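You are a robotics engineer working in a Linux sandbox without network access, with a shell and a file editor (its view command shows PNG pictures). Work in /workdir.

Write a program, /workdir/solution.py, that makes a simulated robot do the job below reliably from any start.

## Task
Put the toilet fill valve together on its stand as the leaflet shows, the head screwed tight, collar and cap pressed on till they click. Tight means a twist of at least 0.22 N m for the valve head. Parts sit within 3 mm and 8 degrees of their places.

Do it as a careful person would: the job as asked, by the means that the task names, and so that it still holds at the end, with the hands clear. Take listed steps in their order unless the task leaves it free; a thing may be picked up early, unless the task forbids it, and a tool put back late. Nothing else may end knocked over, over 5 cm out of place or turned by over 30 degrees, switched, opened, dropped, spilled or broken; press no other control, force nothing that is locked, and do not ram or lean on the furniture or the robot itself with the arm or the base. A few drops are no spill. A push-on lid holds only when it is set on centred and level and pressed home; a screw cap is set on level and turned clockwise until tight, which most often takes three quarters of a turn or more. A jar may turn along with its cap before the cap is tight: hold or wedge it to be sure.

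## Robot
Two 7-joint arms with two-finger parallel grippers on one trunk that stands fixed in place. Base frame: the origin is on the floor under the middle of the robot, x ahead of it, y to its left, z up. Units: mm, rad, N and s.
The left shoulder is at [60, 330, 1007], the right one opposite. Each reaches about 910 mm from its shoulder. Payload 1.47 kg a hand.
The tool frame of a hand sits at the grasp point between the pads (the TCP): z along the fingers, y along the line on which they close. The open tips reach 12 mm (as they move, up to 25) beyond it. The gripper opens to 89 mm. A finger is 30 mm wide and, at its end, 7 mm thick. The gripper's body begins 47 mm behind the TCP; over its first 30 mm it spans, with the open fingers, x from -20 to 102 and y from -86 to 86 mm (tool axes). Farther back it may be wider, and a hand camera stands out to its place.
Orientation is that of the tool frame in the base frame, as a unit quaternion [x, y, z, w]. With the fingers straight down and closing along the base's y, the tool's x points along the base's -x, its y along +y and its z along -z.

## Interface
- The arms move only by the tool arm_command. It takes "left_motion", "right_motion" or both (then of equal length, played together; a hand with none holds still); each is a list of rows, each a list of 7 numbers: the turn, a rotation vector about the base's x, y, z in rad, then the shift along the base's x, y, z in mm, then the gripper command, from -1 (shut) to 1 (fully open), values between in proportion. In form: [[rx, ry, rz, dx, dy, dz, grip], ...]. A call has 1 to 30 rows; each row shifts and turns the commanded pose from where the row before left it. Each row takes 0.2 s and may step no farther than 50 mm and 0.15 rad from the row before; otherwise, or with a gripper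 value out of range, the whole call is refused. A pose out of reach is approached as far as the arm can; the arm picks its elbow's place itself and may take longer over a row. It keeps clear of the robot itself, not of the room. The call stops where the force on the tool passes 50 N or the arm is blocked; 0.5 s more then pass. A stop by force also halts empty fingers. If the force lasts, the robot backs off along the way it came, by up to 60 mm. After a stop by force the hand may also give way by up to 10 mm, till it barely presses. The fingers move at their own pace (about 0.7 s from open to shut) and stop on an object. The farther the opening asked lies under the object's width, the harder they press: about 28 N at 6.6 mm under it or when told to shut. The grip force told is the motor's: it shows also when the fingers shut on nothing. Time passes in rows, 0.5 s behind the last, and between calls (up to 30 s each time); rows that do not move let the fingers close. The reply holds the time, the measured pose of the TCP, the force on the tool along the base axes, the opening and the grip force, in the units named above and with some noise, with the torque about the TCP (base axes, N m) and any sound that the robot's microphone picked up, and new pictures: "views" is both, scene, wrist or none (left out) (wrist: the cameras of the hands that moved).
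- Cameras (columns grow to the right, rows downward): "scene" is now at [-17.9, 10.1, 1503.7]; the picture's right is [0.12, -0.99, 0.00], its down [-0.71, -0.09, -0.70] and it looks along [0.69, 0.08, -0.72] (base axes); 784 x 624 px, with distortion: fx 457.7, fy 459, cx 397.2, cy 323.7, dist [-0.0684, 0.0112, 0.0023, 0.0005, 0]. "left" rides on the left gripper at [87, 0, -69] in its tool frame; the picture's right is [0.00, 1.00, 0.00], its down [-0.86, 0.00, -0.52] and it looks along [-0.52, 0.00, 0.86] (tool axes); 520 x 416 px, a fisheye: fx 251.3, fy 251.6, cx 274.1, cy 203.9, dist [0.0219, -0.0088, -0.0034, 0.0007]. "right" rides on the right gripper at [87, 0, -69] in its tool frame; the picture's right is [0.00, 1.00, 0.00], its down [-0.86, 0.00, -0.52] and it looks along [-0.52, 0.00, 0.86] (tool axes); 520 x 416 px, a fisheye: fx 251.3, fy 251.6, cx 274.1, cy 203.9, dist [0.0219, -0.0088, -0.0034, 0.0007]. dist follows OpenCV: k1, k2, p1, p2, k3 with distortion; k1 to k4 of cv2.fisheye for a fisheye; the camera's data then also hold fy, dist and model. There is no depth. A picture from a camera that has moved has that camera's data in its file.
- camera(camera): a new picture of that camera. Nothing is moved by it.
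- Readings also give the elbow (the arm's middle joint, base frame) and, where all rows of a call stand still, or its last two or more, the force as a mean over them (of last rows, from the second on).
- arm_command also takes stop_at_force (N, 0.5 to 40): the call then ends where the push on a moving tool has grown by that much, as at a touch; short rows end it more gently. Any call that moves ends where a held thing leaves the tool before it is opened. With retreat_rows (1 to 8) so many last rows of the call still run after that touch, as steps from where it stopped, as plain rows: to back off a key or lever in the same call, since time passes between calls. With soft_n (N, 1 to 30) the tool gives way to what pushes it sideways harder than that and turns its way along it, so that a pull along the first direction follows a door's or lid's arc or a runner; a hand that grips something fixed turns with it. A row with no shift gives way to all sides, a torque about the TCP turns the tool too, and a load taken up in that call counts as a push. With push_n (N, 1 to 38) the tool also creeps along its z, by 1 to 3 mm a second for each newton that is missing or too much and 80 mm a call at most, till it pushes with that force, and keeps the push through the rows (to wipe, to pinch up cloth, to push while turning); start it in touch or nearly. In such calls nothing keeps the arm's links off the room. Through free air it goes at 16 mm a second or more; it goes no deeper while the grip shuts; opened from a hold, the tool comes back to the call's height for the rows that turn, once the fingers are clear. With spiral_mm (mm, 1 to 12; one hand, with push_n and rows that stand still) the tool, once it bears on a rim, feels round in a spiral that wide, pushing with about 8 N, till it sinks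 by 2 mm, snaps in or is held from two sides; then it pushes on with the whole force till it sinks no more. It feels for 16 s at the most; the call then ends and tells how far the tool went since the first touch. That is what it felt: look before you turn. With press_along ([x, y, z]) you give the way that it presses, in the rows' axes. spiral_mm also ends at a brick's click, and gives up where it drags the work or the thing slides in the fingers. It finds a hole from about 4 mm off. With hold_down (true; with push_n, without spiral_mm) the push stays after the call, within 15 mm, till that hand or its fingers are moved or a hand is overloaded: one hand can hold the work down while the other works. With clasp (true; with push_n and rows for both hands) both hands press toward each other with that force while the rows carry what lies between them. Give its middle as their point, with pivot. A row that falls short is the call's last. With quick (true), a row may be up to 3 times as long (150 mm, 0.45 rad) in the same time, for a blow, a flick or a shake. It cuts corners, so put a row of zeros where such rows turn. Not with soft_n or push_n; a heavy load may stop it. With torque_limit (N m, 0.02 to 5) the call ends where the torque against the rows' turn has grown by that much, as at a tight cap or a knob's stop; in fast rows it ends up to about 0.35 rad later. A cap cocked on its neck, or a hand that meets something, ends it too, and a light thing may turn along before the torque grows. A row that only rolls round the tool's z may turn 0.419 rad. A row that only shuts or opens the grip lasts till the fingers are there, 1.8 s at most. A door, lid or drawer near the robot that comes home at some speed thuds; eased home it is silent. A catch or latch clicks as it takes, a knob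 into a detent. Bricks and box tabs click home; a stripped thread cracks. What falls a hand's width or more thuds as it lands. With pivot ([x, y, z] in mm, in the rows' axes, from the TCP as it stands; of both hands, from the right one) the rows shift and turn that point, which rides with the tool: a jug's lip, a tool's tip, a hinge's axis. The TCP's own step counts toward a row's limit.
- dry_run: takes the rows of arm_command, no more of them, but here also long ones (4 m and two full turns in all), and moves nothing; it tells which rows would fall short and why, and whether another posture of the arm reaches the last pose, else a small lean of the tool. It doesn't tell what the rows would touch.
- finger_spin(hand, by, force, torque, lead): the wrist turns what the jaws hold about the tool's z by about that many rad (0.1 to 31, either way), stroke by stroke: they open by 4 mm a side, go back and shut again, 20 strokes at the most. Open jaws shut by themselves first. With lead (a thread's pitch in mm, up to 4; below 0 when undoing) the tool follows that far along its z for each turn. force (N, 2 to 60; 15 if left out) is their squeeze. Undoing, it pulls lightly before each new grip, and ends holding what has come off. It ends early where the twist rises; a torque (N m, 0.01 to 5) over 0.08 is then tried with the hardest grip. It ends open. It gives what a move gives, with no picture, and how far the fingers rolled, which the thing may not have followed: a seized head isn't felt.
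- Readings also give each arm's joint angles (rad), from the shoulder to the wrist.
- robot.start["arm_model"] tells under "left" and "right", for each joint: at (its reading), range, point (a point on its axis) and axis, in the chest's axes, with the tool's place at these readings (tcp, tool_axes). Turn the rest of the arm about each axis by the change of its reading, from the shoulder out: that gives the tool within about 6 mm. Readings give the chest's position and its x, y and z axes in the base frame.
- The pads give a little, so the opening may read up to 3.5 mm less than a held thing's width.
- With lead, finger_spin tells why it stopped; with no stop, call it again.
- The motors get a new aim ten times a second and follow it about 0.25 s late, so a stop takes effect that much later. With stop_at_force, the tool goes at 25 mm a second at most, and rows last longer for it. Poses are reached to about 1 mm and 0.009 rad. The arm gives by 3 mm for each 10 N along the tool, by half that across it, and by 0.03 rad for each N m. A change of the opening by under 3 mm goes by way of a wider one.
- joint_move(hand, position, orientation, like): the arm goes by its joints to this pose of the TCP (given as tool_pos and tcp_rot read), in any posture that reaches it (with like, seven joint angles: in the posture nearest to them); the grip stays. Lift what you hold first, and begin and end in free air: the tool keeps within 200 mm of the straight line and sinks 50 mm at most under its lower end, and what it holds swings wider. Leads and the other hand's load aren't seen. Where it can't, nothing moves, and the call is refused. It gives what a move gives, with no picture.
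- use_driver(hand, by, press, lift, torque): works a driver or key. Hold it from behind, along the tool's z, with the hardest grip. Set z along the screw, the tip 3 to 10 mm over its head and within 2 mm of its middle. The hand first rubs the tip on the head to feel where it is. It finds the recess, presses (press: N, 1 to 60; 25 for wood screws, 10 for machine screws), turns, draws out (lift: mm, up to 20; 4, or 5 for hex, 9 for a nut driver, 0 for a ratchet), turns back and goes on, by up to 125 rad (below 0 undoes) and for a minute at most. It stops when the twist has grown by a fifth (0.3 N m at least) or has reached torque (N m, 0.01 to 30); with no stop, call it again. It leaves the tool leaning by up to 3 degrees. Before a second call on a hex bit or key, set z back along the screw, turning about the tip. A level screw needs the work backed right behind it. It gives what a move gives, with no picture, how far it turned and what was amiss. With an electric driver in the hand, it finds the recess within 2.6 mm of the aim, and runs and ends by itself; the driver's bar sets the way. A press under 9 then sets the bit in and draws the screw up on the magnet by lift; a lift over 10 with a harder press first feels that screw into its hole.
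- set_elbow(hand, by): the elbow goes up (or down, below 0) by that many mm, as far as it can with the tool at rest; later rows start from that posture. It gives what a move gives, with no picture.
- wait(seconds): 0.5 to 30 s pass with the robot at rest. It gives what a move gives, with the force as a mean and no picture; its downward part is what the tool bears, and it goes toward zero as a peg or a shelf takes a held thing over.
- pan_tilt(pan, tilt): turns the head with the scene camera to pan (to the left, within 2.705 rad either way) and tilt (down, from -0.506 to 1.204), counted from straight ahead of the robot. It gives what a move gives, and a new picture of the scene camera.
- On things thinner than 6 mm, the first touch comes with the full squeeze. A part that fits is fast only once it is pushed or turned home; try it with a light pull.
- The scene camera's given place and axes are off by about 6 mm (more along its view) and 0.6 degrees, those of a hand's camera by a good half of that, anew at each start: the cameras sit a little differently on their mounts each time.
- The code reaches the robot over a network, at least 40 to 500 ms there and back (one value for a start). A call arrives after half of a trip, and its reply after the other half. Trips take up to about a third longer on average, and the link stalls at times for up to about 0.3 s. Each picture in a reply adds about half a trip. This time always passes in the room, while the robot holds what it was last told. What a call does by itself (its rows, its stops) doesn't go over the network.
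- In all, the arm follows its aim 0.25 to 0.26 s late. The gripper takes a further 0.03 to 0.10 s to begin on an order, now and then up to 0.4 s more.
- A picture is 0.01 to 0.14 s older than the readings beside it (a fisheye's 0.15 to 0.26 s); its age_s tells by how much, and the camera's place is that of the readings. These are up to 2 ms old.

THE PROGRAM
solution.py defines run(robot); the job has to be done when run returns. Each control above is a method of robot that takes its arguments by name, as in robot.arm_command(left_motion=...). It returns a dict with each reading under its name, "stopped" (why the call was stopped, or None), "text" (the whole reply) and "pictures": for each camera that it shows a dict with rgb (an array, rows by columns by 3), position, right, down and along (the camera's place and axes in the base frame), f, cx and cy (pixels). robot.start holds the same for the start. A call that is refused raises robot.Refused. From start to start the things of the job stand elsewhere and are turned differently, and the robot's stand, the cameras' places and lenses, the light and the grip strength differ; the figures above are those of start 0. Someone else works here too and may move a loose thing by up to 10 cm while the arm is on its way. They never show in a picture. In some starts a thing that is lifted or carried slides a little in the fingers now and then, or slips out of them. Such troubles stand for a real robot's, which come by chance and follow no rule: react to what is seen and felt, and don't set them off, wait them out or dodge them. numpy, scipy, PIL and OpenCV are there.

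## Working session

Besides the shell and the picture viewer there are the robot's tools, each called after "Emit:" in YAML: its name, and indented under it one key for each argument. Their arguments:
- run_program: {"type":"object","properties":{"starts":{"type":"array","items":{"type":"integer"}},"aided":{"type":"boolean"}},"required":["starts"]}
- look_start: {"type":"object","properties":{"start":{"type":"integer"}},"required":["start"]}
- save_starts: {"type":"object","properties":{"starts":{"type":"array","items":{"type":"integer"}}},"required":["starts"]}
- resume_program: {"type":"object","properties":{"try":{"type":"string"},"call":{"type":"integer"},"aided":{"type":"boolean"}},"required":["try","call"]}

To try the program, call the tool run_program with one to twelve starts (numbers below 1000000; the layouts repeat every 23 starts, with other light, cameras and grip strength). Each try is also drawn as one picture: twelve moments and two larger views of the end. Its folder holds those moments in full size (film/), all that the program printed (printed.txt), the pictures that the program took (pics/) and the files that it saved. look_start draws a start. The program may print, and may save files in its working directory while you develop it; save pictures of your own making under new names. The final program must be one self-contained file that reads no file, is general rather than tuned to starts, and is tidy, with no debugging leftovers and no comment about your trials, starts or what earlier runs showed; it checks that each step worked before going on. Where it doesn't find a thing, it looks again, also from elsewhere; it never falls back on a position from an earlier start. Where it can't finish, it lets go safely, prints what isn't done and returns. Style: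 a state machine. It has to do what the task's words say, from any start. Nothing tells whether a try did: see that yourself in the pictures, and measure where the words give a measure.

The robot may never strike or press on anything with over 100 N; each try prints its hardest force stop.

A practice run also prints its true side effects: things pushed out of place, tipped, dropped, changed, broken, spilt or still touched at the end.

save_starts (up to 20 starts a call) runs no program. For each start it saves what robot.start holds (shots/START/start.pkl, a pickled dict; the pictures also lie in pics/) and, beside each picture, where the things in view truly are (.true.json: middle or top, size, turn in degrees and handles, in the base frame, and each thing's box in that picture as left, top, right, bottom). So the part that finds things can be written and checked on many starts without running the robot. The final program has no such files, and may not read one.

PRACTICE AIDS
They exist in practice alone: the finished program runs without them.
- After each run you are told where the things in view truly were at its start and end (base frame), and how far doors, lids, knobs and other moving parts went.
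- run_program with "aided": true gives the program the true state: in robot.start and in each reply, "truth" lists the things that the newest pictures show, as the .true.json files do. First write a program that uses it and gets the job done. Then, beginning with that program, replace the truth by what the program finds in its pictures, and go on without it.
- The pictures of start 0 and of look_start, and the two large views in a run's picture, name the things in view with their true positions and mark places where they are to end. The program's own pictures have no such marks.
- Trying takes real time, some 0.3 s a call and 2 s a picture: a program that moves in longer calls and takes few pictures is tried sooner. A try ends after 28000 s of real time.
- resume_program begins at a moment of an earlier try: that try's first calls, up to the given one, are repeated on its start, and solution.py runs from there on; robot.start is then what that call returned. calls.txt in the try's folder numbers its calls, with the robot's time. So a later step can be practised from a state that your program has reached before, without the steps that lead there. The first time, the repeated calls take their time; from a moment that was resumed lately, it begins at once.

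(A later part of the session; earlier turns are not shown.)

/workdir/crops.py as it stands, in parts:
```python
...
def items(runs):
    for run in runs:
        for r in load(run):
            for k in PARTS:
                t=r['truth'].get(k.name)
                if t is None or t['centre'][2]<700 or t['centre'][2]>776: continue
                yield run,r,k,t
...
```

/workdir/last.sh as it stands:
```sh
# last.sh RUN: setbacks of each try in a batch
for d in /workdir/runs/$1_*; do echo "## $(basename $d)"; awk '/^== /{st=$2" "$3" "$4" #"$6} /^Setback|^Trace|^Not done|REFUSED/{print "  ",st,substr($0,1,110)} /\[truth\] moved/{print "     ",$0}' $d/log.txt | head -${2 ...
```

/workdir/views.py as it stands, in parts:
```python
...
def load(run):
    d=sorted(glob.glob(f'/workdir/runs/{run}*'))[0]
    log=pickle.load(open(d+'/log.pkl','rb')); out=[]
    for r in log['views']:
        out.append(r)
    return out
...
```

Emit:
run_program:
  starts: [80,81,82,83,84,85,86,87,88,89,90,91]
  aided: true

```text
start 80: the program ran to its end; ended at 698 s after 433 calls; force stops 0; side effects: none; picture: runs/041_start80/film.png
truly, at the start (base frame, mm): valve stand middle [671.0, -56.0, 822.0], turned -91.0 degrees; cone washer middle [656.0, 290.0, 747.0], turned 123.0 degrees; float cup middle [679.0, 80.0, 765.0], turned 131.0 degrees; inlet filter middle [635.0, -194.0, 755.0], turned 24.0 degrees; valve seal middle [771.0, -107.0, 749.0], turned 142.0 degrees; lock collar middle [612.0, 192.0, 748.0], turned -93.0 degrees; valve head middle [556.0, -7.0, 757.0], turned -171.0 degrees; valve cap middle [734.0, -349.0, 754.0], turned 104.0 degrees; filter holder middle [608.0, -213.0, 748.0], turned -72.0 degrees
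truly, at the end (base frame, mm): valve stand middle [669.0, -55.0, 822.0], turned -92.0 degrees; cone washer middle [669.0, -55.0, 767.0], turned 77.0 degrees; float cup middle [669.0, -56.0, 816.0], turned 120.0 degrees; valve head middle [669.0, -55.0, 909.0], turned 171.0 degrees; valve cap middle [669.0, -55.0, 930.0], turned 130.0 degrees
{'The fill valve is put together.': 1}

start 81: the program ran to its end; ended at 766 s after 464 calls; force stops 0; side effects: none; picture: runs/041_start81/film.png
truly, at the start (base frame, mm): valve stand middle [670.0, -154.0, 822.0], turned -91.0 degrees; cone washer middle [821.0, -185.0, 747.0], turned 128.0 degrees; float cup middle [692.0, 86.0, 765.0], turned 165.0 degrees; inlet filter middle [689.0, -425.0, 755.0], turned 151.0 degrees; valve seal middle [566.0, -123.0, 749.0], turned 43.0 degrees; lock collar middle [712.0, -8.0, 748.0], turned 96.0 degrees; valve head middle [605.0, -5.0, 757.0], turned 62.0 degrees; valve cap middle [796.0, -387.0, 754.0], turned -176.0 degrees; filter holder middle [595.0, -265.0, 748.0], turned -90.0 degrees
truly, at the end (base frame, mm): valve stand middle [670.0, -154.0, 822.0], turned -92.0 degrees; cone washer middle [670.0, -154.0, 767.0], turned 107.0 degrees; float cup middle [670.0, -154.0, 816.0], turned 149.0 degrees; inlet filter middle [671.0, -154.0, 899.0], turned 175.0 degrees; valve seal middle [670.0, -154.0, 928.0], turned 37.0 degrees; valve head middle [670.0, -154.0, 909.0], turned 27.0 degrees; valve cap middle [670.0, -154.0, 930.0], turned -155.0 degrees
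{'The fill valve is put together.': 1}

start 82: the program ran to its end; ended at 793 s after 431 calls; force stops 0; side effects: none; picture: runs/041_start82/film.png
truly, at the start (base frame, mm): valve stand middle [704.0, -84.0, 822.0], turned -84.0 degrees; cone washer middle [677.0, 274.0, 747.0], turned 57.0 degrees; float cup middle [688.0, 164.0, 765.0], turned -81.0 degrees; inlet filter middle [571.0, -103.0, 755.0], turned 81.0 degrees; valve seal middle [566.0, -16.0, 749.0], turned -107.0 degrees; lock collar middle [604.0, 59.0, 748.0], turned 140.0 degrees; valve head middle [658.0, -247.0, 757.0], turned -98.0 degrees; valve cap middle [736.0, -237.0, 754.0], turned 89.0 degrees; filter holder middle [595.0, -165.0, 748.0], turned -90.0 degrees
truly, at the end (base frame, mm): valve stand middle [705.0, -83.0, 822.0], turned -85.0 degrees; cone washer middle [704.0, -82.0, 767.0], turned 28.0 degrees; float cup middle [705.0, -82.0, 816.0], turned -107.0 degrees; inlet filter middle [705.0, -82.0, 899.0], turned 87.0 degrees; valve seal middle [704.0, -83.0, 928.0], turned -122.0 degrees; lock collar middle [705.0, -83.0, 783.0], turned 132.0 degrees; valve head middle [705.0, -83.0, 909.0], turned -105.0 degrees; valve cap middle [705.0, -83.0, 930.0], turned 102.0 degrees
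{'The fill valve is put together.': 1}

start 83: the program ran to its end; ended at 783 s after 466 calls; force stops 0; side effects: none; picture: runs/041_start83/film.png
truly, at the start (base frame, mm): valve stand middle [561.0, -445.0, 822.0], turned 127.0 degrees; cone washer middle [615.0, -344.0, 747.0], turned 117.0 degrees; float cup middle [613.0, -167.0, 765.0], turned -7.0 degrees; inlet filter middle [693.0, -304.0, 755.0], turned 144.0 degrees; valve seal middle [410.0, -661.0, 749.0], turned 5.0 degrees; lock collar middle [695.0, -216.0, 748.0], turned 160.0 degrees; valve head middle [370.0, -562.0, 757.0], turned 76.0 degrees; valve cap middle [258.0, -596.0, 754.0], turned 118.0 degrees; filter holder middle [410.0, -431.0, 748.0], turned -135.0 degrees
truly, at the end (base frame, mm): valve stand middle [560.0, -445.0, 822.0], turned 126.0 degrees; cone washer middle [560.0, -444.0, 767.0], turned 121.0 degrees; float cup middle [561.0, -444.0, 816.0], turned -34.0 degrees; inlet filter middle [561.0, -445.0, 899.0], turned 128.0 degrees; valve seal middle [561.0, -444.0, 928.0], turned 36.0 degrees; lock collar middle [560.0, -445.0, 783.0], turned 160.0 degrees; valve head middle [560.0, -445.0, 909.0], turned 62.0 degrees; valve cap middle [560.0, -445.0, 930.0], turned 158.0 degrees
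{'The fill valve is put together.': 1}

start 84: the program ran to its end; ended at 936 s after 578 calls; force stops 0; side effects: none; picture: runs/041_start84/film.png
truly, at the start (base frame, mm): valve stand middle [654.0, 73.0, 822.0], turned -12.0 degrees; cone washer middle [701.0, 333.0, 747.0], turned 178.0 degrees; float cup middle [657.0, 204.0, 765.0], turned 98.0 degrees; inlet filter middle [690.0, -30.0, 755.0], turned -174.0 degrees; valve seal middle [746.0, -49.0, 749.0], turned 55.0 degrees; lock collar middle [579.0, 315.0, 748.0], turned 109.0 degrees; valve head middle [665.0, -131.0, 757.0], turned 104.0 degrees; valve cap middle [699.0, -236.0, 754.0], turned -107.0 degrees; filter holder middle [595.0, -65.0, 748.0], turned -90.0 degrees
truly, at the end (base frame, mm): valve stand middle [653.0, 73.0, 822.0], turned -12.0 degrees; cone washer middle [653.0, 72.0, 767.0], turned 151.0 degrees; float cup middle [652.0, 73.0, 816.0], turned 86.0 degrees; valve seal middle [653.0, 72.0, 928.0], turned 68.0 degrees; valve head middle [653.0, 73.0, 909.0], turned 101.0 degrees; valve cap middle [653.0, 73.0, 930.0], turned -81.0 degrees
{'Setback: the valve seal does not go on.': 1, 'Setback: the right arm was stopped: stopped in row 13 (right': 1, 'Setback: the valve seal has moved in the fingers.': 1, 'The fill valve is put together.': 1}

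start 85: the program ran to its end; ended at 870 s after 487 calls; force stops 0; side effects: none; picture: runs/041_start85/film.png
truly, at the start (base frame, mm): valve stand middle [701.0, -31.0, 822.0], turned -83.0 degrees; cone washer middle [817.0, -87.0, 747.0], turned 23.0 degrees; float cup middle [601.0, 95.0, 765.0], turned 90.0 degrees; inlet filter middle [561.0, -94.0, 755.0], turned -25.0 degrees; valve seal middle [685.0, 107.0, 749.0], turned -67.0 degrees; lock collar middle [671.0, 186.0, 748.0], turned -153.0 degrees; valve head middle [682.0, -185.0, 757.0], turned -89.0 degrees; valve cap middle [783.0, -329.0, 754.0], turned -113.0 degrees; filter holder middle [595.0, -165.0, 748.0], turned -90.0 degrees
truly, at the end (base frame, mm): valve stand middle [636.0, -28.0, 822.0], turned -86.0 degrees; cone washer middle [636.0, -28.0, 767.0], turned 26.0 degrees; float cup middle [636.0, -28.0, 816.0], turned 76.0 degrees; valve seal middle [636.0, -28.0, 928.0], turned -63.0 degrees; valve head middle [636.0, -28.0, 909.0], turned -102.0 degrees; valve cap middle [636.0, -28.0, 930.0], turned -85.0 degrees
{'Setback: the left arm was stopped: stopped in row 5 (left ha': 1, 'The fill valve is put together.': 1}

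start 86: the program ran to its end; ended at 845 s after 435 calls; force stops 0; side effects: none; picture: runs/041_start86/film.png
truly, at the start (base frame, mm): valve stand middle [697.0, -15.0, 822.0], turned -83.0 degrees; cone washer middle [603.0, 92.0, 747.0], turned 12.0 degrees; float cup middle [730.0, 127.0, 765.0], turned 85.0 degrees; inlet filter middle [543.0, -1.0, 755.0], turned 159.0 degrees; valve seal middle [595.0, 18.0, 749.0], turned -128.0 degrees; lock collar middle [607.0, 203.0, 748.0], turned -63.0 degrees; valve head middle [665.0, -139.0, 757.0], turned 74.0 degrees; valve cap middle [815.0, -257.0, 754.0], turned 27.0 degrees; filter holder middle [595.0, -165.0, 748.0], turned -90.0 degrees
truly, at the end (base frame, mm): valve stand middle [697.0, -15.0, 822.0], turned -82.0 degrees; cone washer middle [697.0, -15.0, 767.0], turned 8.0 degrees; float cup middle [697.0, -14.0, 816.0], turned 74.0 degrees; inlet filter middle [697.0, -14.0, 899.0], turned 166.0 degrees; valve seal middle [696.0, -15.0, 928.0], turned -134.0 degrees; valve head middle [697.0, -15.0, 909.0], turned 65.0 degrees; valve cap middle [697.0, -15.0, 930.0], turned 48.0 degrees
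{'The fill valve is put together.': 1}

start 87: the program ran to its end; ended at 699 s after 455 calls; force stops 0; side effects: none; picture: runs/041_start87/film.png
truly, at the start (base frame, mm): valve stand middle [706.0, 126.0, 822.0], turned 179.0 degrees; cone washer middle [609.0, 238.0, 747.0], turned 135.0 degrees; float cup middle [734.0, -75.0, 765.0], turned 116.0 degrees; inlet filter middle [660.0, -116.0, 755.0], turned -159.0 degrees; valve seal middle [663.0, 7.0, 749.0], turned 59.0 degrees; lock collar middle [689.0, 249.0, 748.0], turned -125.0 degrees; valve head middle [610.0, -207.0, 757.0], turned 54.0 degrees; valve cap middle [584.0, 112.0, 754.0], turned 129.0 degrees; filter holder middle [595.0, -65.0, 748.0], turned -90.0 degrees
truly, at the end (base frame, mm): valve stand middle [706.0, 126.0, 822.0], turned 177.0 degrees; cone washer middle [706.0, 126.0, 767.0], turned 131.0 degrees; float cup middle [705.0, 126.0, 816.0], turned 127.0 degrees; lock collar middle [706.0, 126.0, 783.0], turned -142.0 degrees; valve head middle [706.0, 126.0, 909.0], turned 63.0 degrees; valve cap middle [706.0, 126.0, 930.0], turned 134.0 degrees
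{'Setback: the left arm was stopped: stopped in row 4 (left ha': 1, 'The fill valve is put together.': 1}

start 88: the program ran to its end; ended at 634 s after 408 calls; force stops 0; side effects: none; picture: runs/041_start88/film.png
truly, at the start (base frame, mm): valve stand middle [571.0, -443.0, 822.0], turned -137.0 degrees; cone washer middle [649.0, -324.0, 747.0], turned 120.0 degrees; float cup middle [743.0, -241.0, 765.0], turned 59.0 degrees; inlet filter middle [292.0, -553.0, 755.0], turned 107.0 degrees; valve seal middle [527.0, -303.0, 749.0], turned 33.0 degrees; lock collar middle [678.0, -146.0, 748.0], turned -99.0 degrees; valve head middle [436.0, -535.0, 757.0], turned -177.0 degrees; valve cap middle [443.0, -665.0, 754.0], turned -125.0 degrees; filter holder middle [410.0, -431.0, 748.0], turned -135.0 degrees
truly, at the end (base frame, mm): valve stand middle [571.0, -443.0, 822.0], turned -138.0 degrees; cone washer middle [571.0, -444.0, 767.0], turned 140.0 degrees; float cup middle [571.0, -443.0, 816.0], turned 38.0 degrees; inlet filter middle [571.0, -443.0, 899.0], turned 137.0 degrees; valve head middle [571.0, -443.0, 909.0], turned -179.0 degrees; valve cap middle [571.0, -443.0, 930.0], turned -96.0 degrees
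{'The fill valve is put together.': 1}

start 89: the program ran to its end; ended at 684 s after 432 calls; force stops 0; side effects: none; picture: runs/041_start89/film.png
truly, at the start (base frame, mm): valve stand middle [682.0, -16.0, 822.0], turned 123.0 degrees; cone washer middle [617.0, 143.0, 747.0], turned -122.0 degrees; float cup middle [734.0, 132.0, 765.0], turned 95.0 degrees; inlet filter middle [584.0, -320.0, 755.0], turned -94.0 degrees; valve seal middle [560.0, 74.0, 749.0], turned -139.0 degrees; lock collar middle [644.0, 298.0, 748.0], turned -140.0 degrees; valve head middle [790.0, -266.0, 757.0], turned -100.0 degrees; valve cap middle [680.0, -191.0, 754.0], turned -10.0 degrees; filter holder middle [595.0, -165.0, 748.0], turned -90.0 degrees
truly, at the end (base frame, mm): valve stand middle [681.0, -17.0, 822.0], turned 123.0 degrees; cone washer middle [681.0, -17.0, 767.0], turned -133.0 degrees; float cup middle [680.0, -17.0, 816.0], turned 82.0 degrees; inlet filter middle [681.0, -16.0, 899.0], turned -73.0 degrees; valve seal middle [681.0, -18.0, 928.0], turned -153.0 degrees; lock collar middle [681.0, -17.0, 783.0], turned -166.0 degrees; valve head middle [681.0, -17.0, 909.0], turned -111.0 degrees; valve cap middle [681.0, -17.0, 930.0], turned 5.0 degrees
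{'The fill valve is put together.': 1}

start 90: the program ran to its end; ended at 753 s after 415 calls; force stops 0; side effects: none; picture: runs/041_start90/film.png
truly, at the start (base frame, mm): valve stand middle [698.0, -89.0, 822.0], turned -94.0 degrees; cone washer middle [717.0, 97.0, 747.0], turned 73.0 degrees; float cup middle [678.0, 262.0, 765.0], turned -114.0 degrees; inlet filter middle [746.0, -213.0, 755.0], turned -29.0 degrees; valve seal middle [648.0, -324.0, 749.0], turned 1.0 degrees; lock collar middle [584.0, 107.0, 748.0], turned -175.0 degrees; valve head middle [668.0, -226.0, 757.0], turned -149.0 degrees; valve cap middle [688.0, 18.0, 754.0], turned 76.0 degrees; filter holder middle [595.0, -165.0, 748.0], turned -90.0 degrees
truly, at the end (base frame, mm): valve stand middle [698.0, -89.0, 822.0], turned -94.0 degrees; cone washer middle [698.0, -89.0, 767.0], turned 69.0 degrees; float cup middle [698.0, -88.0, 816.0], turned -142.0 degrees; valve head middle [698.0, -89.0, 909.0], turned -157.0 degrees; valve cap middle [698.0, -89.0, 930.0], turned 69.0 degrees
{'The fill valve is put together.': 1}

start 91: the program ran to its end; ended at 724 s after 430 calls; force stops 0; side effects: none; picture: runs/041_start91/film.png
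truly, at the start (base frame, mm): valve stand middle [699.0, 53.0, 822.0], turned -94.0 degrees; cone washer middle [639.0, 164.0, 747.0], turned 160.0 degrees; float cup middle [822.0, -87.0, 765.0], turned -59.0 degrees; inlet filter middle [731.0, -77.0, 755.0], turned -176.0 degrees; valve seal middle [610.0, -247.0, 749.0], turned -125.0 degrees; lock collar middle [730.0, 158.0, 748.0], turned 124.0 degrees; valve head middle [582.0, -158.0, 757.0], turned 144.0 degrees; valve cap middle [702.0, -209.0, 754.0], turned 75.0 degrees; filter holder middle [595.0, -65.0, 748.0], turned -90.0 degrees
truly, at the end (base frame, mm): valve stand middle [700.0, 53.0, 822.0], turned -94.0 degrees; cone washer middle [699.0, 53.0, 767.0], turned 150.0 degrees; float cup middle [700.0, 53.0, 816.0], turned -38.0 degrees; valve head middle [700.0, 53.0, 909.0], turned 137.0 degrees; valve cap middle [700.0, 53.0, 930.0], turned 91.0 degrees
{'The fill valve is put together.': 1}
```

```bash
cd /workdir; export OMP_NUM_THREADS=1; cat > verify.py <<'E'
import pickle,sys,glob,re,numpy as np
Z={'cone washer':767,'lock collar':783,'float cup':816,'inlet filter':899,'valve head':909,'valve seal':928,'valve cap':930}
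for d in sorted(glob.glob('runs/'+sys.argv[1]+'_*')):
    log=pickle.load(open(d+'/log.pkl','rb')); last={}
    for v in log['views']:
        s=v['truth'].get('valve stand')
        for n,t in v['truth'].items():
            if n in Z and s: last[n]=(np.hypot(*np.subtract(t['centre'],s['centre'])[:2]),t['centre'][2]-Z[n],t['tilt'])
    bad={n:np.round(x,1).tolist() for n,x in last.items() if x[0]>2.5 or abs(x[1])>1.5 or (x[2]>4 and not(n=='float cup' and x[2]>176))}
    T=open(d+'/log.txt').read()
    tz=[float(m) for m in re.findall(r'Tz=(\S+) w=\S+ 0\.42',T)]; stop=len(re.findall(r'0\.42 STOP',T)); first=len(re.findall(r'w=\S+ 0\.3\d* STOP',T))
    print(d[5:],'BAD' if bad or len(last)<7 else 'ok',bad or '','twist stops',first,stop,tz,'sounds',re.findall(r'heard: (\w+)',T))
E
python3 verify.py 040; python3 verify.py 041; sh last.sh 041 | grep -v 'moved cone washer.*93[0-9]\|moved lock collar.*93[0-9]' | cut -c1-190
```

```text
040_start55 ok  twist stops 1 0 [0.4] sounds ['snap', 'snap']
040_start57 ok  twist stops 1 1 [0.0] sounds ['snap', 'snap']
040_start61 ok  twist stops 1 1 [-0.01] sounds ['snap', 'snap']
040_start65 ok  twist stops 1 1 [-0.04] sounds ['snap', 'snap']
040_start69 ok  twist stops 1 0 [0.33] sounds ['snap', 'snap']
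040_start70 ok  twist stops 1 0 [0.17] sounds ['snap', 'snap']
040_start71 ok  twist stops 1 1 [-0.12] sounds ['snap', 'snap']
040_start72 ok  twist stops 1 0 [0.33] sounds ['snap', 'snap']
040_start74 ok  twist stops 1 0 [0.25] sounds ['snap', 'snap']
040_start76 ok  twist stops 1 0 [0.3] sounds ['thud', 'snap', 'snap']
040_start77 ok  twist stops 1 0 [0.3] sounds ['snap', 'snap']
040_start79 ok  twist stops 1 1 [-0.04] sounds ['snap', 'snap']
041_start80 ok  twist stops 1 0 [0.4] sounds ['snap', 'snap']
041_start81 ok  twist stops 1 0 [0.41] sounds ['snap', 'snap']
041_start82 ok  twist stops 1 0 [0.37] sounds ['snap', 'snap']
041_start83 ok  twist stops 1 0 [0.31] sounds ['snap', 'snap']
041_start84 ok  twist stops 1 1 [0.0] sounds ['snap', 'thud', 'snap']
041_start85 ok  twist stops 1 0 [0.25] sounds ['snap', 'snap']
041_start86 ok  twist stops 1 1 [0.02] sounds ['snap', 'snap']
041_start87 ok  twist stops 1 0 [0.33] sounds ['snap', 'snap']
041_start88 ok  twist stops 1 1 [0.0] sounds ['snap', 'snap']
041_start89 ok  twist stops 1 1 [-0.01] sounds ['snap', 'snap']
041_start90 ok  twist stops 1 0 [0.33] sounds ['snap', 'snap']
041_start91 ok  twist stops 1 0 [0.39] sounds ['snap', 'snap']
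## 041_start80
## 041_start81
## 041_start82
## 041_start83
            [truth] moved valve head [370.0, -562.0, 757.0] -> [429.0, -570.0, 757.0] tilt 0
## 041_start84
   insert [valve seal] #411 Setback: the valve seal does not go on.
   set_down [valve seal] #433 Setback: the right arm was stopped: stopped in row 13 (right hand): the held thing left the tool; the commande
            [truth] moved valve seal [647.0, -26.0, 951.0] -> [681.0, -118.0, 749.0] tilt 0
   offer [valve seal] #478 Setback: the valve seal has moved in the fingers.
## 041_start85
            [truth] moved valve stand [701.0, -31.0, 822.0] -> [636.0, -27.0, 822.0] tilt 0
   grasp [valve seal] #378 Setback: the left arm was stopped: stopped in row 5 (left hand): the held thing left the tool; the commanded p
## 041_start86
## 041_start87
            [truth] moved lock collar [689.0, 249.0, 748.0] -> [734.0, 317.0, 748.0] tilt 0
   insert [valve head] #210 Setback: the left arm was stopped: stopped in row 4 (left hand): the force on the tool changed by as much as w
## 041_start88
## 041_start89
## 041_start90
## 041_start91
```

```bash
cd /workdir; ls; cat build.sh; wc -l src/*.py valve.py; cat solution.py
```

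```text
__pycache__
brief.sh
build.sh
calls.sh
caltest.py
cam.py
crops.py
dev.py
devrun.py
drill.py
ed.py
exp_drop.py
exp_ref.py
exp_tilt.py
fake.py
falldata.py
fallstat.py
falltest.py
hs.py
last.sh
layouts.py
lib.py
likes.py
m.png
m2.png
mont.py
mount015.pkl
pics
plantest.py
pose1.py
rect.py
righttest.py
runs
sag.py
shapeba.py
shots
sightstat.py
solution.py
spir.py
spir2.py
src
src_v1
src_v2
src_v3
src_v4
src_v5
src_v6
start0
stub.py
t.py
turns.py
upset2.py
uptest.py
valve.py
verify.py
views.py
why.py
cat /workdir/src/[a-z]_*.py > /workdir/valve.py
    51 src/a_base.py
   195 src/b_arm.py
   247 src/c_view.py
   170 src/d_things.py
   272 src/e_world.py
   381 src/f_plan.py
   496 src/g_job.py
  1812 valve.py
  3624 total
import sys; sys.path.insert(0,'/workdir')
import devrun
def run(robot): devrun.drive(robot)
```

```bash
cd /workdir; cat src/a_base.py src/b_arm.py
```

```text
"""Assembles a toilet fill valve on its stand with two arms and their cameras.

Lengths are in mm, angles in rad, forces in N; places are in the robot's base frame.
"""
from dataclasses import dataclass, field, replace
from itertools import islice, product

import cv2
import numpy as np
from scipy.optimize import least_squares
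from scipy.spatial import ConvexHull
from scipy.spatial.transform import Rotation

UP = np.array([0.0, 0.0, 1.0])


# ---------------------------------------------------------------- geometry

def unit(v):
    return v / np.maximum(np.linalg.norm(v, axis=-1, keepdims=True), 1e-12)


def turn(rotvec):
    return Rotation.from_rotvec(rotvec).as_matrix()


def rotvec(matrix):
    return Rotation.from_matrix(matrix).as_rotvec()


def heading(azimuth):
    return np.array([np.cos(azimuth), np.sin(azimuth), 0.0])


def bearing(origin, target):
    return float(np.arctan2(target[1] - origin[1], target[0] - origin[0]))


def apart(a, b):
    """Distance seen from above."""
    return np.linalg.norm(np.asarray(a)[..., :2] - np.asarray(b)[..., :2], axis=-1)


def at_height(place, z):
    return np.array([place[0], place[1], z], float)


def attitude(azimuth, tilt):
    """Tool axes: fingers down, then raised by tilt toward azimuth, camera outward."""
    return turn(UP * azimuth) @ turn([0, -tilt, 0]) @ np.diag([1.0, -1.0, -1.0])


# ---------------------------------------------------------------- arms

class Trouble(Exception):
    """A step did not work; the job is taken up again from what can be seen."""


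def knocked(stopped):
    """Whether a move ended because the arm met something."""
    return any(cause in (stopped or "") for cause in ("force", "blocked"))


class Chain:
    """Kinematics of one arm, for many postures at once."""

    def __init__(self, start, side):
        model = start["arm_model"][side]
        chest, frame = np.array(start["chest position"]), np.array(start["chest axes"])
        self.zero = np.array(model["at"])
        self.low, self.high = np.array(model["range"]).T
        self.points = np.array(model["point"]) @ frame + chest
        self.axes = unit(np.array(model["axis"]) @ frame)
        self.tcp = np.array(model["tcp"]) @ frame + chest
        self.tool = (np.array(model["tool_axes"]) @ frame).T
        self.shoulder = self.points[0]

    def forward(self, q):
        """Tool places, tool axes, and a point and the axis of each joint."""
        rot, shift = np.tile(np.eye(3), (len(q), 1, 1)), np.zeros((len(q), 3))
        points, axes = [], []
        for point, axis, angle in zip(self.points, self.axes, (q - self.zero).T):
            points.append(rot @ point + shift)
            axes.append(rot @ axis)
            step = turn(np.outer(angle, axis))
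            shift = shift + np.einsum("nij,nj->ni", rot, point - step @ point)
            rot = rot @ step
        return rot @ self.tcp + shift, rot @ self.tool, np.stack(points, 1), np.stack(axes, 1)

    def inverse(self, places, rots):
        """Elbow-up postures for tool poses, and which of them are within easy reach."""
        places, rots = np.reshape(places, (-1, 3)), np.reshape(rots, (-1, 3, 3))
        out = places - 200 * rots[:, :, 2] - self.shoulder
        q = np.tile([0, 0.3, 0, 1.7, 0, 0, 0], (len(places), 1))
        q[:, 0] = np.arctan2(out[:, 1], out[:, 0]) * self.axes[0, 2]
        roll = self.forward(q)[1].transpose(0, 2, 1) @ rots
        q[:, 6] = np.arctan2(roll[:, 1, 0] - roll[:, 0, 1], roll[:, 0, 0] + roll[:, 1, 1]) * (self.axes[6] @ self.tool[:, 2])
        for step in range(60):
            tcp, tool, points, axes = self.forward(q)
            error = np.c_[(places - tcp) / 300, rotvec(rots @ tool.transpose(0, 2, 1))]
            jac = np.concatenate([np.cross(axes, tcp[:, None] - points) / 300, axes], 2)
            jac[:, 2] = 0
            damping = np.eye(6) * (0.1 if step < 8 else 5e-4)
            gram = jac.transpose(0, 2, 1) @ jac + damping
            move = (jac @ np.linalg.solve(gram, error[..., None]))[..., 0]
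            move *= np.minimum(1, 0.25 / (np.abs(move).max(1, keepdims=True) + 1e-9))
            q = np.clip(q + move, self.low, self.high)
        easy = (np.linalg.norm(error, axis=1) < 3e-3) & (q[:, 3] > 0.62) & (q[:, 3] < 3.08) & (np.abs(q[:, 4]) < 1.9)
        return q, easy


class Arm:
    """One arm: its readings, the pose that it was last told, and its moves."""

    def __init__(self, robot, side):
        self.robot, self.side = robot, side
        self.chain = Chain(robot.start, side)
        self.shoulder = self.chain.shoulder
        self.grip = 1.0
        self.heard = ""
        self.mount, self.calibrated, self.calibrations = np.zeros(6), False, 0
        self.load = None        # what it holds, as a Body in the tool's frame
        self.span = 0.0         # how wide that is
        self.take(robot.start)
        self.settle()
        self.idle, self.parked = self.joints, False     # its posture while the other arm works

    def take(self, reply):
        self.reply = reply
        self.place = np.array(reply[self.side + "_tool_pos"])
        self.rot = Rotation.from_quat(reply[self.side + "_tcp_rot"]).as_matrix()
        self.joints = np.array(reply[self.side + "_joint angles"])
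        self.width = reply[self.side + "_grip_width"]
        self.force = np.array(reply.get(self.side + "_mean force", reply[self.side + "_force"]))
        self.torque = np.array(reply[self.side + "_wrist_torque"])
        self.heard += "".join(line for line in reply["text"].split("\n") if line.startswith("heard"))

    def settle(self):
        self.aim, self.aim_rot = self.place.copy(), self.rot.copy()

    def play(self, rows, **options):
        """Plays rows of turn and shift; tells why they were stopped, if they were."""
        for first in range(0, len(rows), 30):
            motion = [[float(v) for v in row] + [self.grip] for row in rows[first:first + 30]]
            self.take(self.robot.arm_command(**{self.side + "_motion": motion}, **options))
            pivot = self.aim_rot.T @ options.get("pivot", np.zeros(3))
            point = self.aim + self.aim_rot @ pivot
            for row in motion:
                point, self.aim_rot = point + row[3:6], turn(row[:3]) @ self.aim_rot
            self.aim = point - self.aim_rot @ pivot
            if stopped := self.reply["stopped"] or self.fallen_short():
                self.settle()
                return stopped
        return None

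    def fallen_short(self):
        off = np.linalg.norm(self.aim - self.place) > 10 + 1.2 * np.linalg.norm(self.force)
        return "out of reach" if off or np.linalg.norm(rotvec(self.aim_rot @ self.rot.T)) > 0.15 else None

    def slide(self, place, rot=None, step=30.0, **options):
        """Straight move of the tool."""
        shift = place - self.aim
        spin = np.zeros(3) if rot is None else rotvec(rot @ self.aim_rot.T)
        count = int(max(1, np.ceil(np.linalg.norm(shift) / step), np.ceil(np.linalg.norm(spin) / 0.13)))
        return self.play([np.r_[spin, shift] / count] * count, **options)

    def feel(self, place, step, force):
        """Straight move that ends at a touch; a stop that does not come again at the same place was none."""
        last = np.inf
        while stopped := self.slide(place, step=step, stop_at_force=force):
            if "force" not in stopped or np.linalg.norm(self.place - last) < 2.5:
                return stopped
            last = self.place
        return None

    def swing(self, place, rot):
        """Move by the joints into the elbow-up posture for a pose, and back if something is in the way."""
        before = self.place, self.rot, self.joints
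        stopped = self.bend(place, rot, self.chain.inverse(place, rot)[0][0])
        if knocked(stopped):
            self.bend(*before)
        return stopped

    def bend(self, place, rot, posture, halvings=2):
        """Move by the joints into a posture; in two halves if the whole is refused."""
        try:
            self.take(self.robot.joint_move(hand=self.side, position=place.tolist(), like=posture.tolist(),
                                            orientation=Rotation.from_matrix(rot).as_quat().tolist()))
        except self.robot.Refused:
            if not halvings:
                raise
            middle = (self.joints + posture) / 2
            tcp, tool, _, _ = self.chain.forward(middle[None])
            return self.bend(tcp[0], tool[0], middle, halvings - 1) or self.bend(place, rot, posture, halvings - 1)
        self.aim, self.aim_rot = place.copy(), rot.copy()
        if stopped := self.reply["stopped"] or self.fallen_short():
            self.settle()
        return stopped

    def raise_elbow(self):
        """Brings an elbow that sticks out to the side up over the arm, away from any wall."""
        self.take(self.robot.set_elbow(hand=self.side, by=100))
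        self.settle()

    def trim(self, place, within):
        """Small moves until the measured place is the wanted one."""
        for _ in range(3):
            if np.linalg.norm((place - self.place) / within) < 1:
                return
            self.slide(self.aim + 0.7 * (place - self.place))

    def relax(self):
        """Takes the load off the tool."""
        self.slide(self.place)

    def bear_down(self, force):
        """Small moves until the tool pushes down with a force, and with little to the side."""
        for _ in range(6):
            self.rest()
            excess = self.force - UP * force
            if abs(excess[2]) < 1 + force / 15 and np.hypot(*excess[:2]) < 2.5 + force / 10:
                return
            self.slide(self.aim + np.clip(excess * [0.35, 0.35, 0.9], -8, 8))

    def twist(self, angle, step, give=0.0, **options):
        """Turns the tool about the upright through the TCP, clockwise from above; it gives by some mm for each N from the side."""
        count = int(np.ceil(abs(angle) / step))
        return self.play([np.r_[-UP * angle, give * self.force[:2], 0] / count] * count, **options)

    def rest(self):
        self.take(self.robot.wait(seconds=0.5))

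    def open_to(self, width):
        self.grip = float(np.clip(width / 44.5 - 1, -1, 1))
        self.play([np.zeros(6)])

    def look(self):
        self.rest()
        return View(self.robot.camera(camera=self.side)["pictures"][self.side], self.mount, self)

    def carry(self, body):
        self.load = body.within(self.place, self.rot)

    def carried(self):
        return Body(self.load.shape, self.place + self.rot @ self.load.foot, self.rot @ self.load.rot)
```

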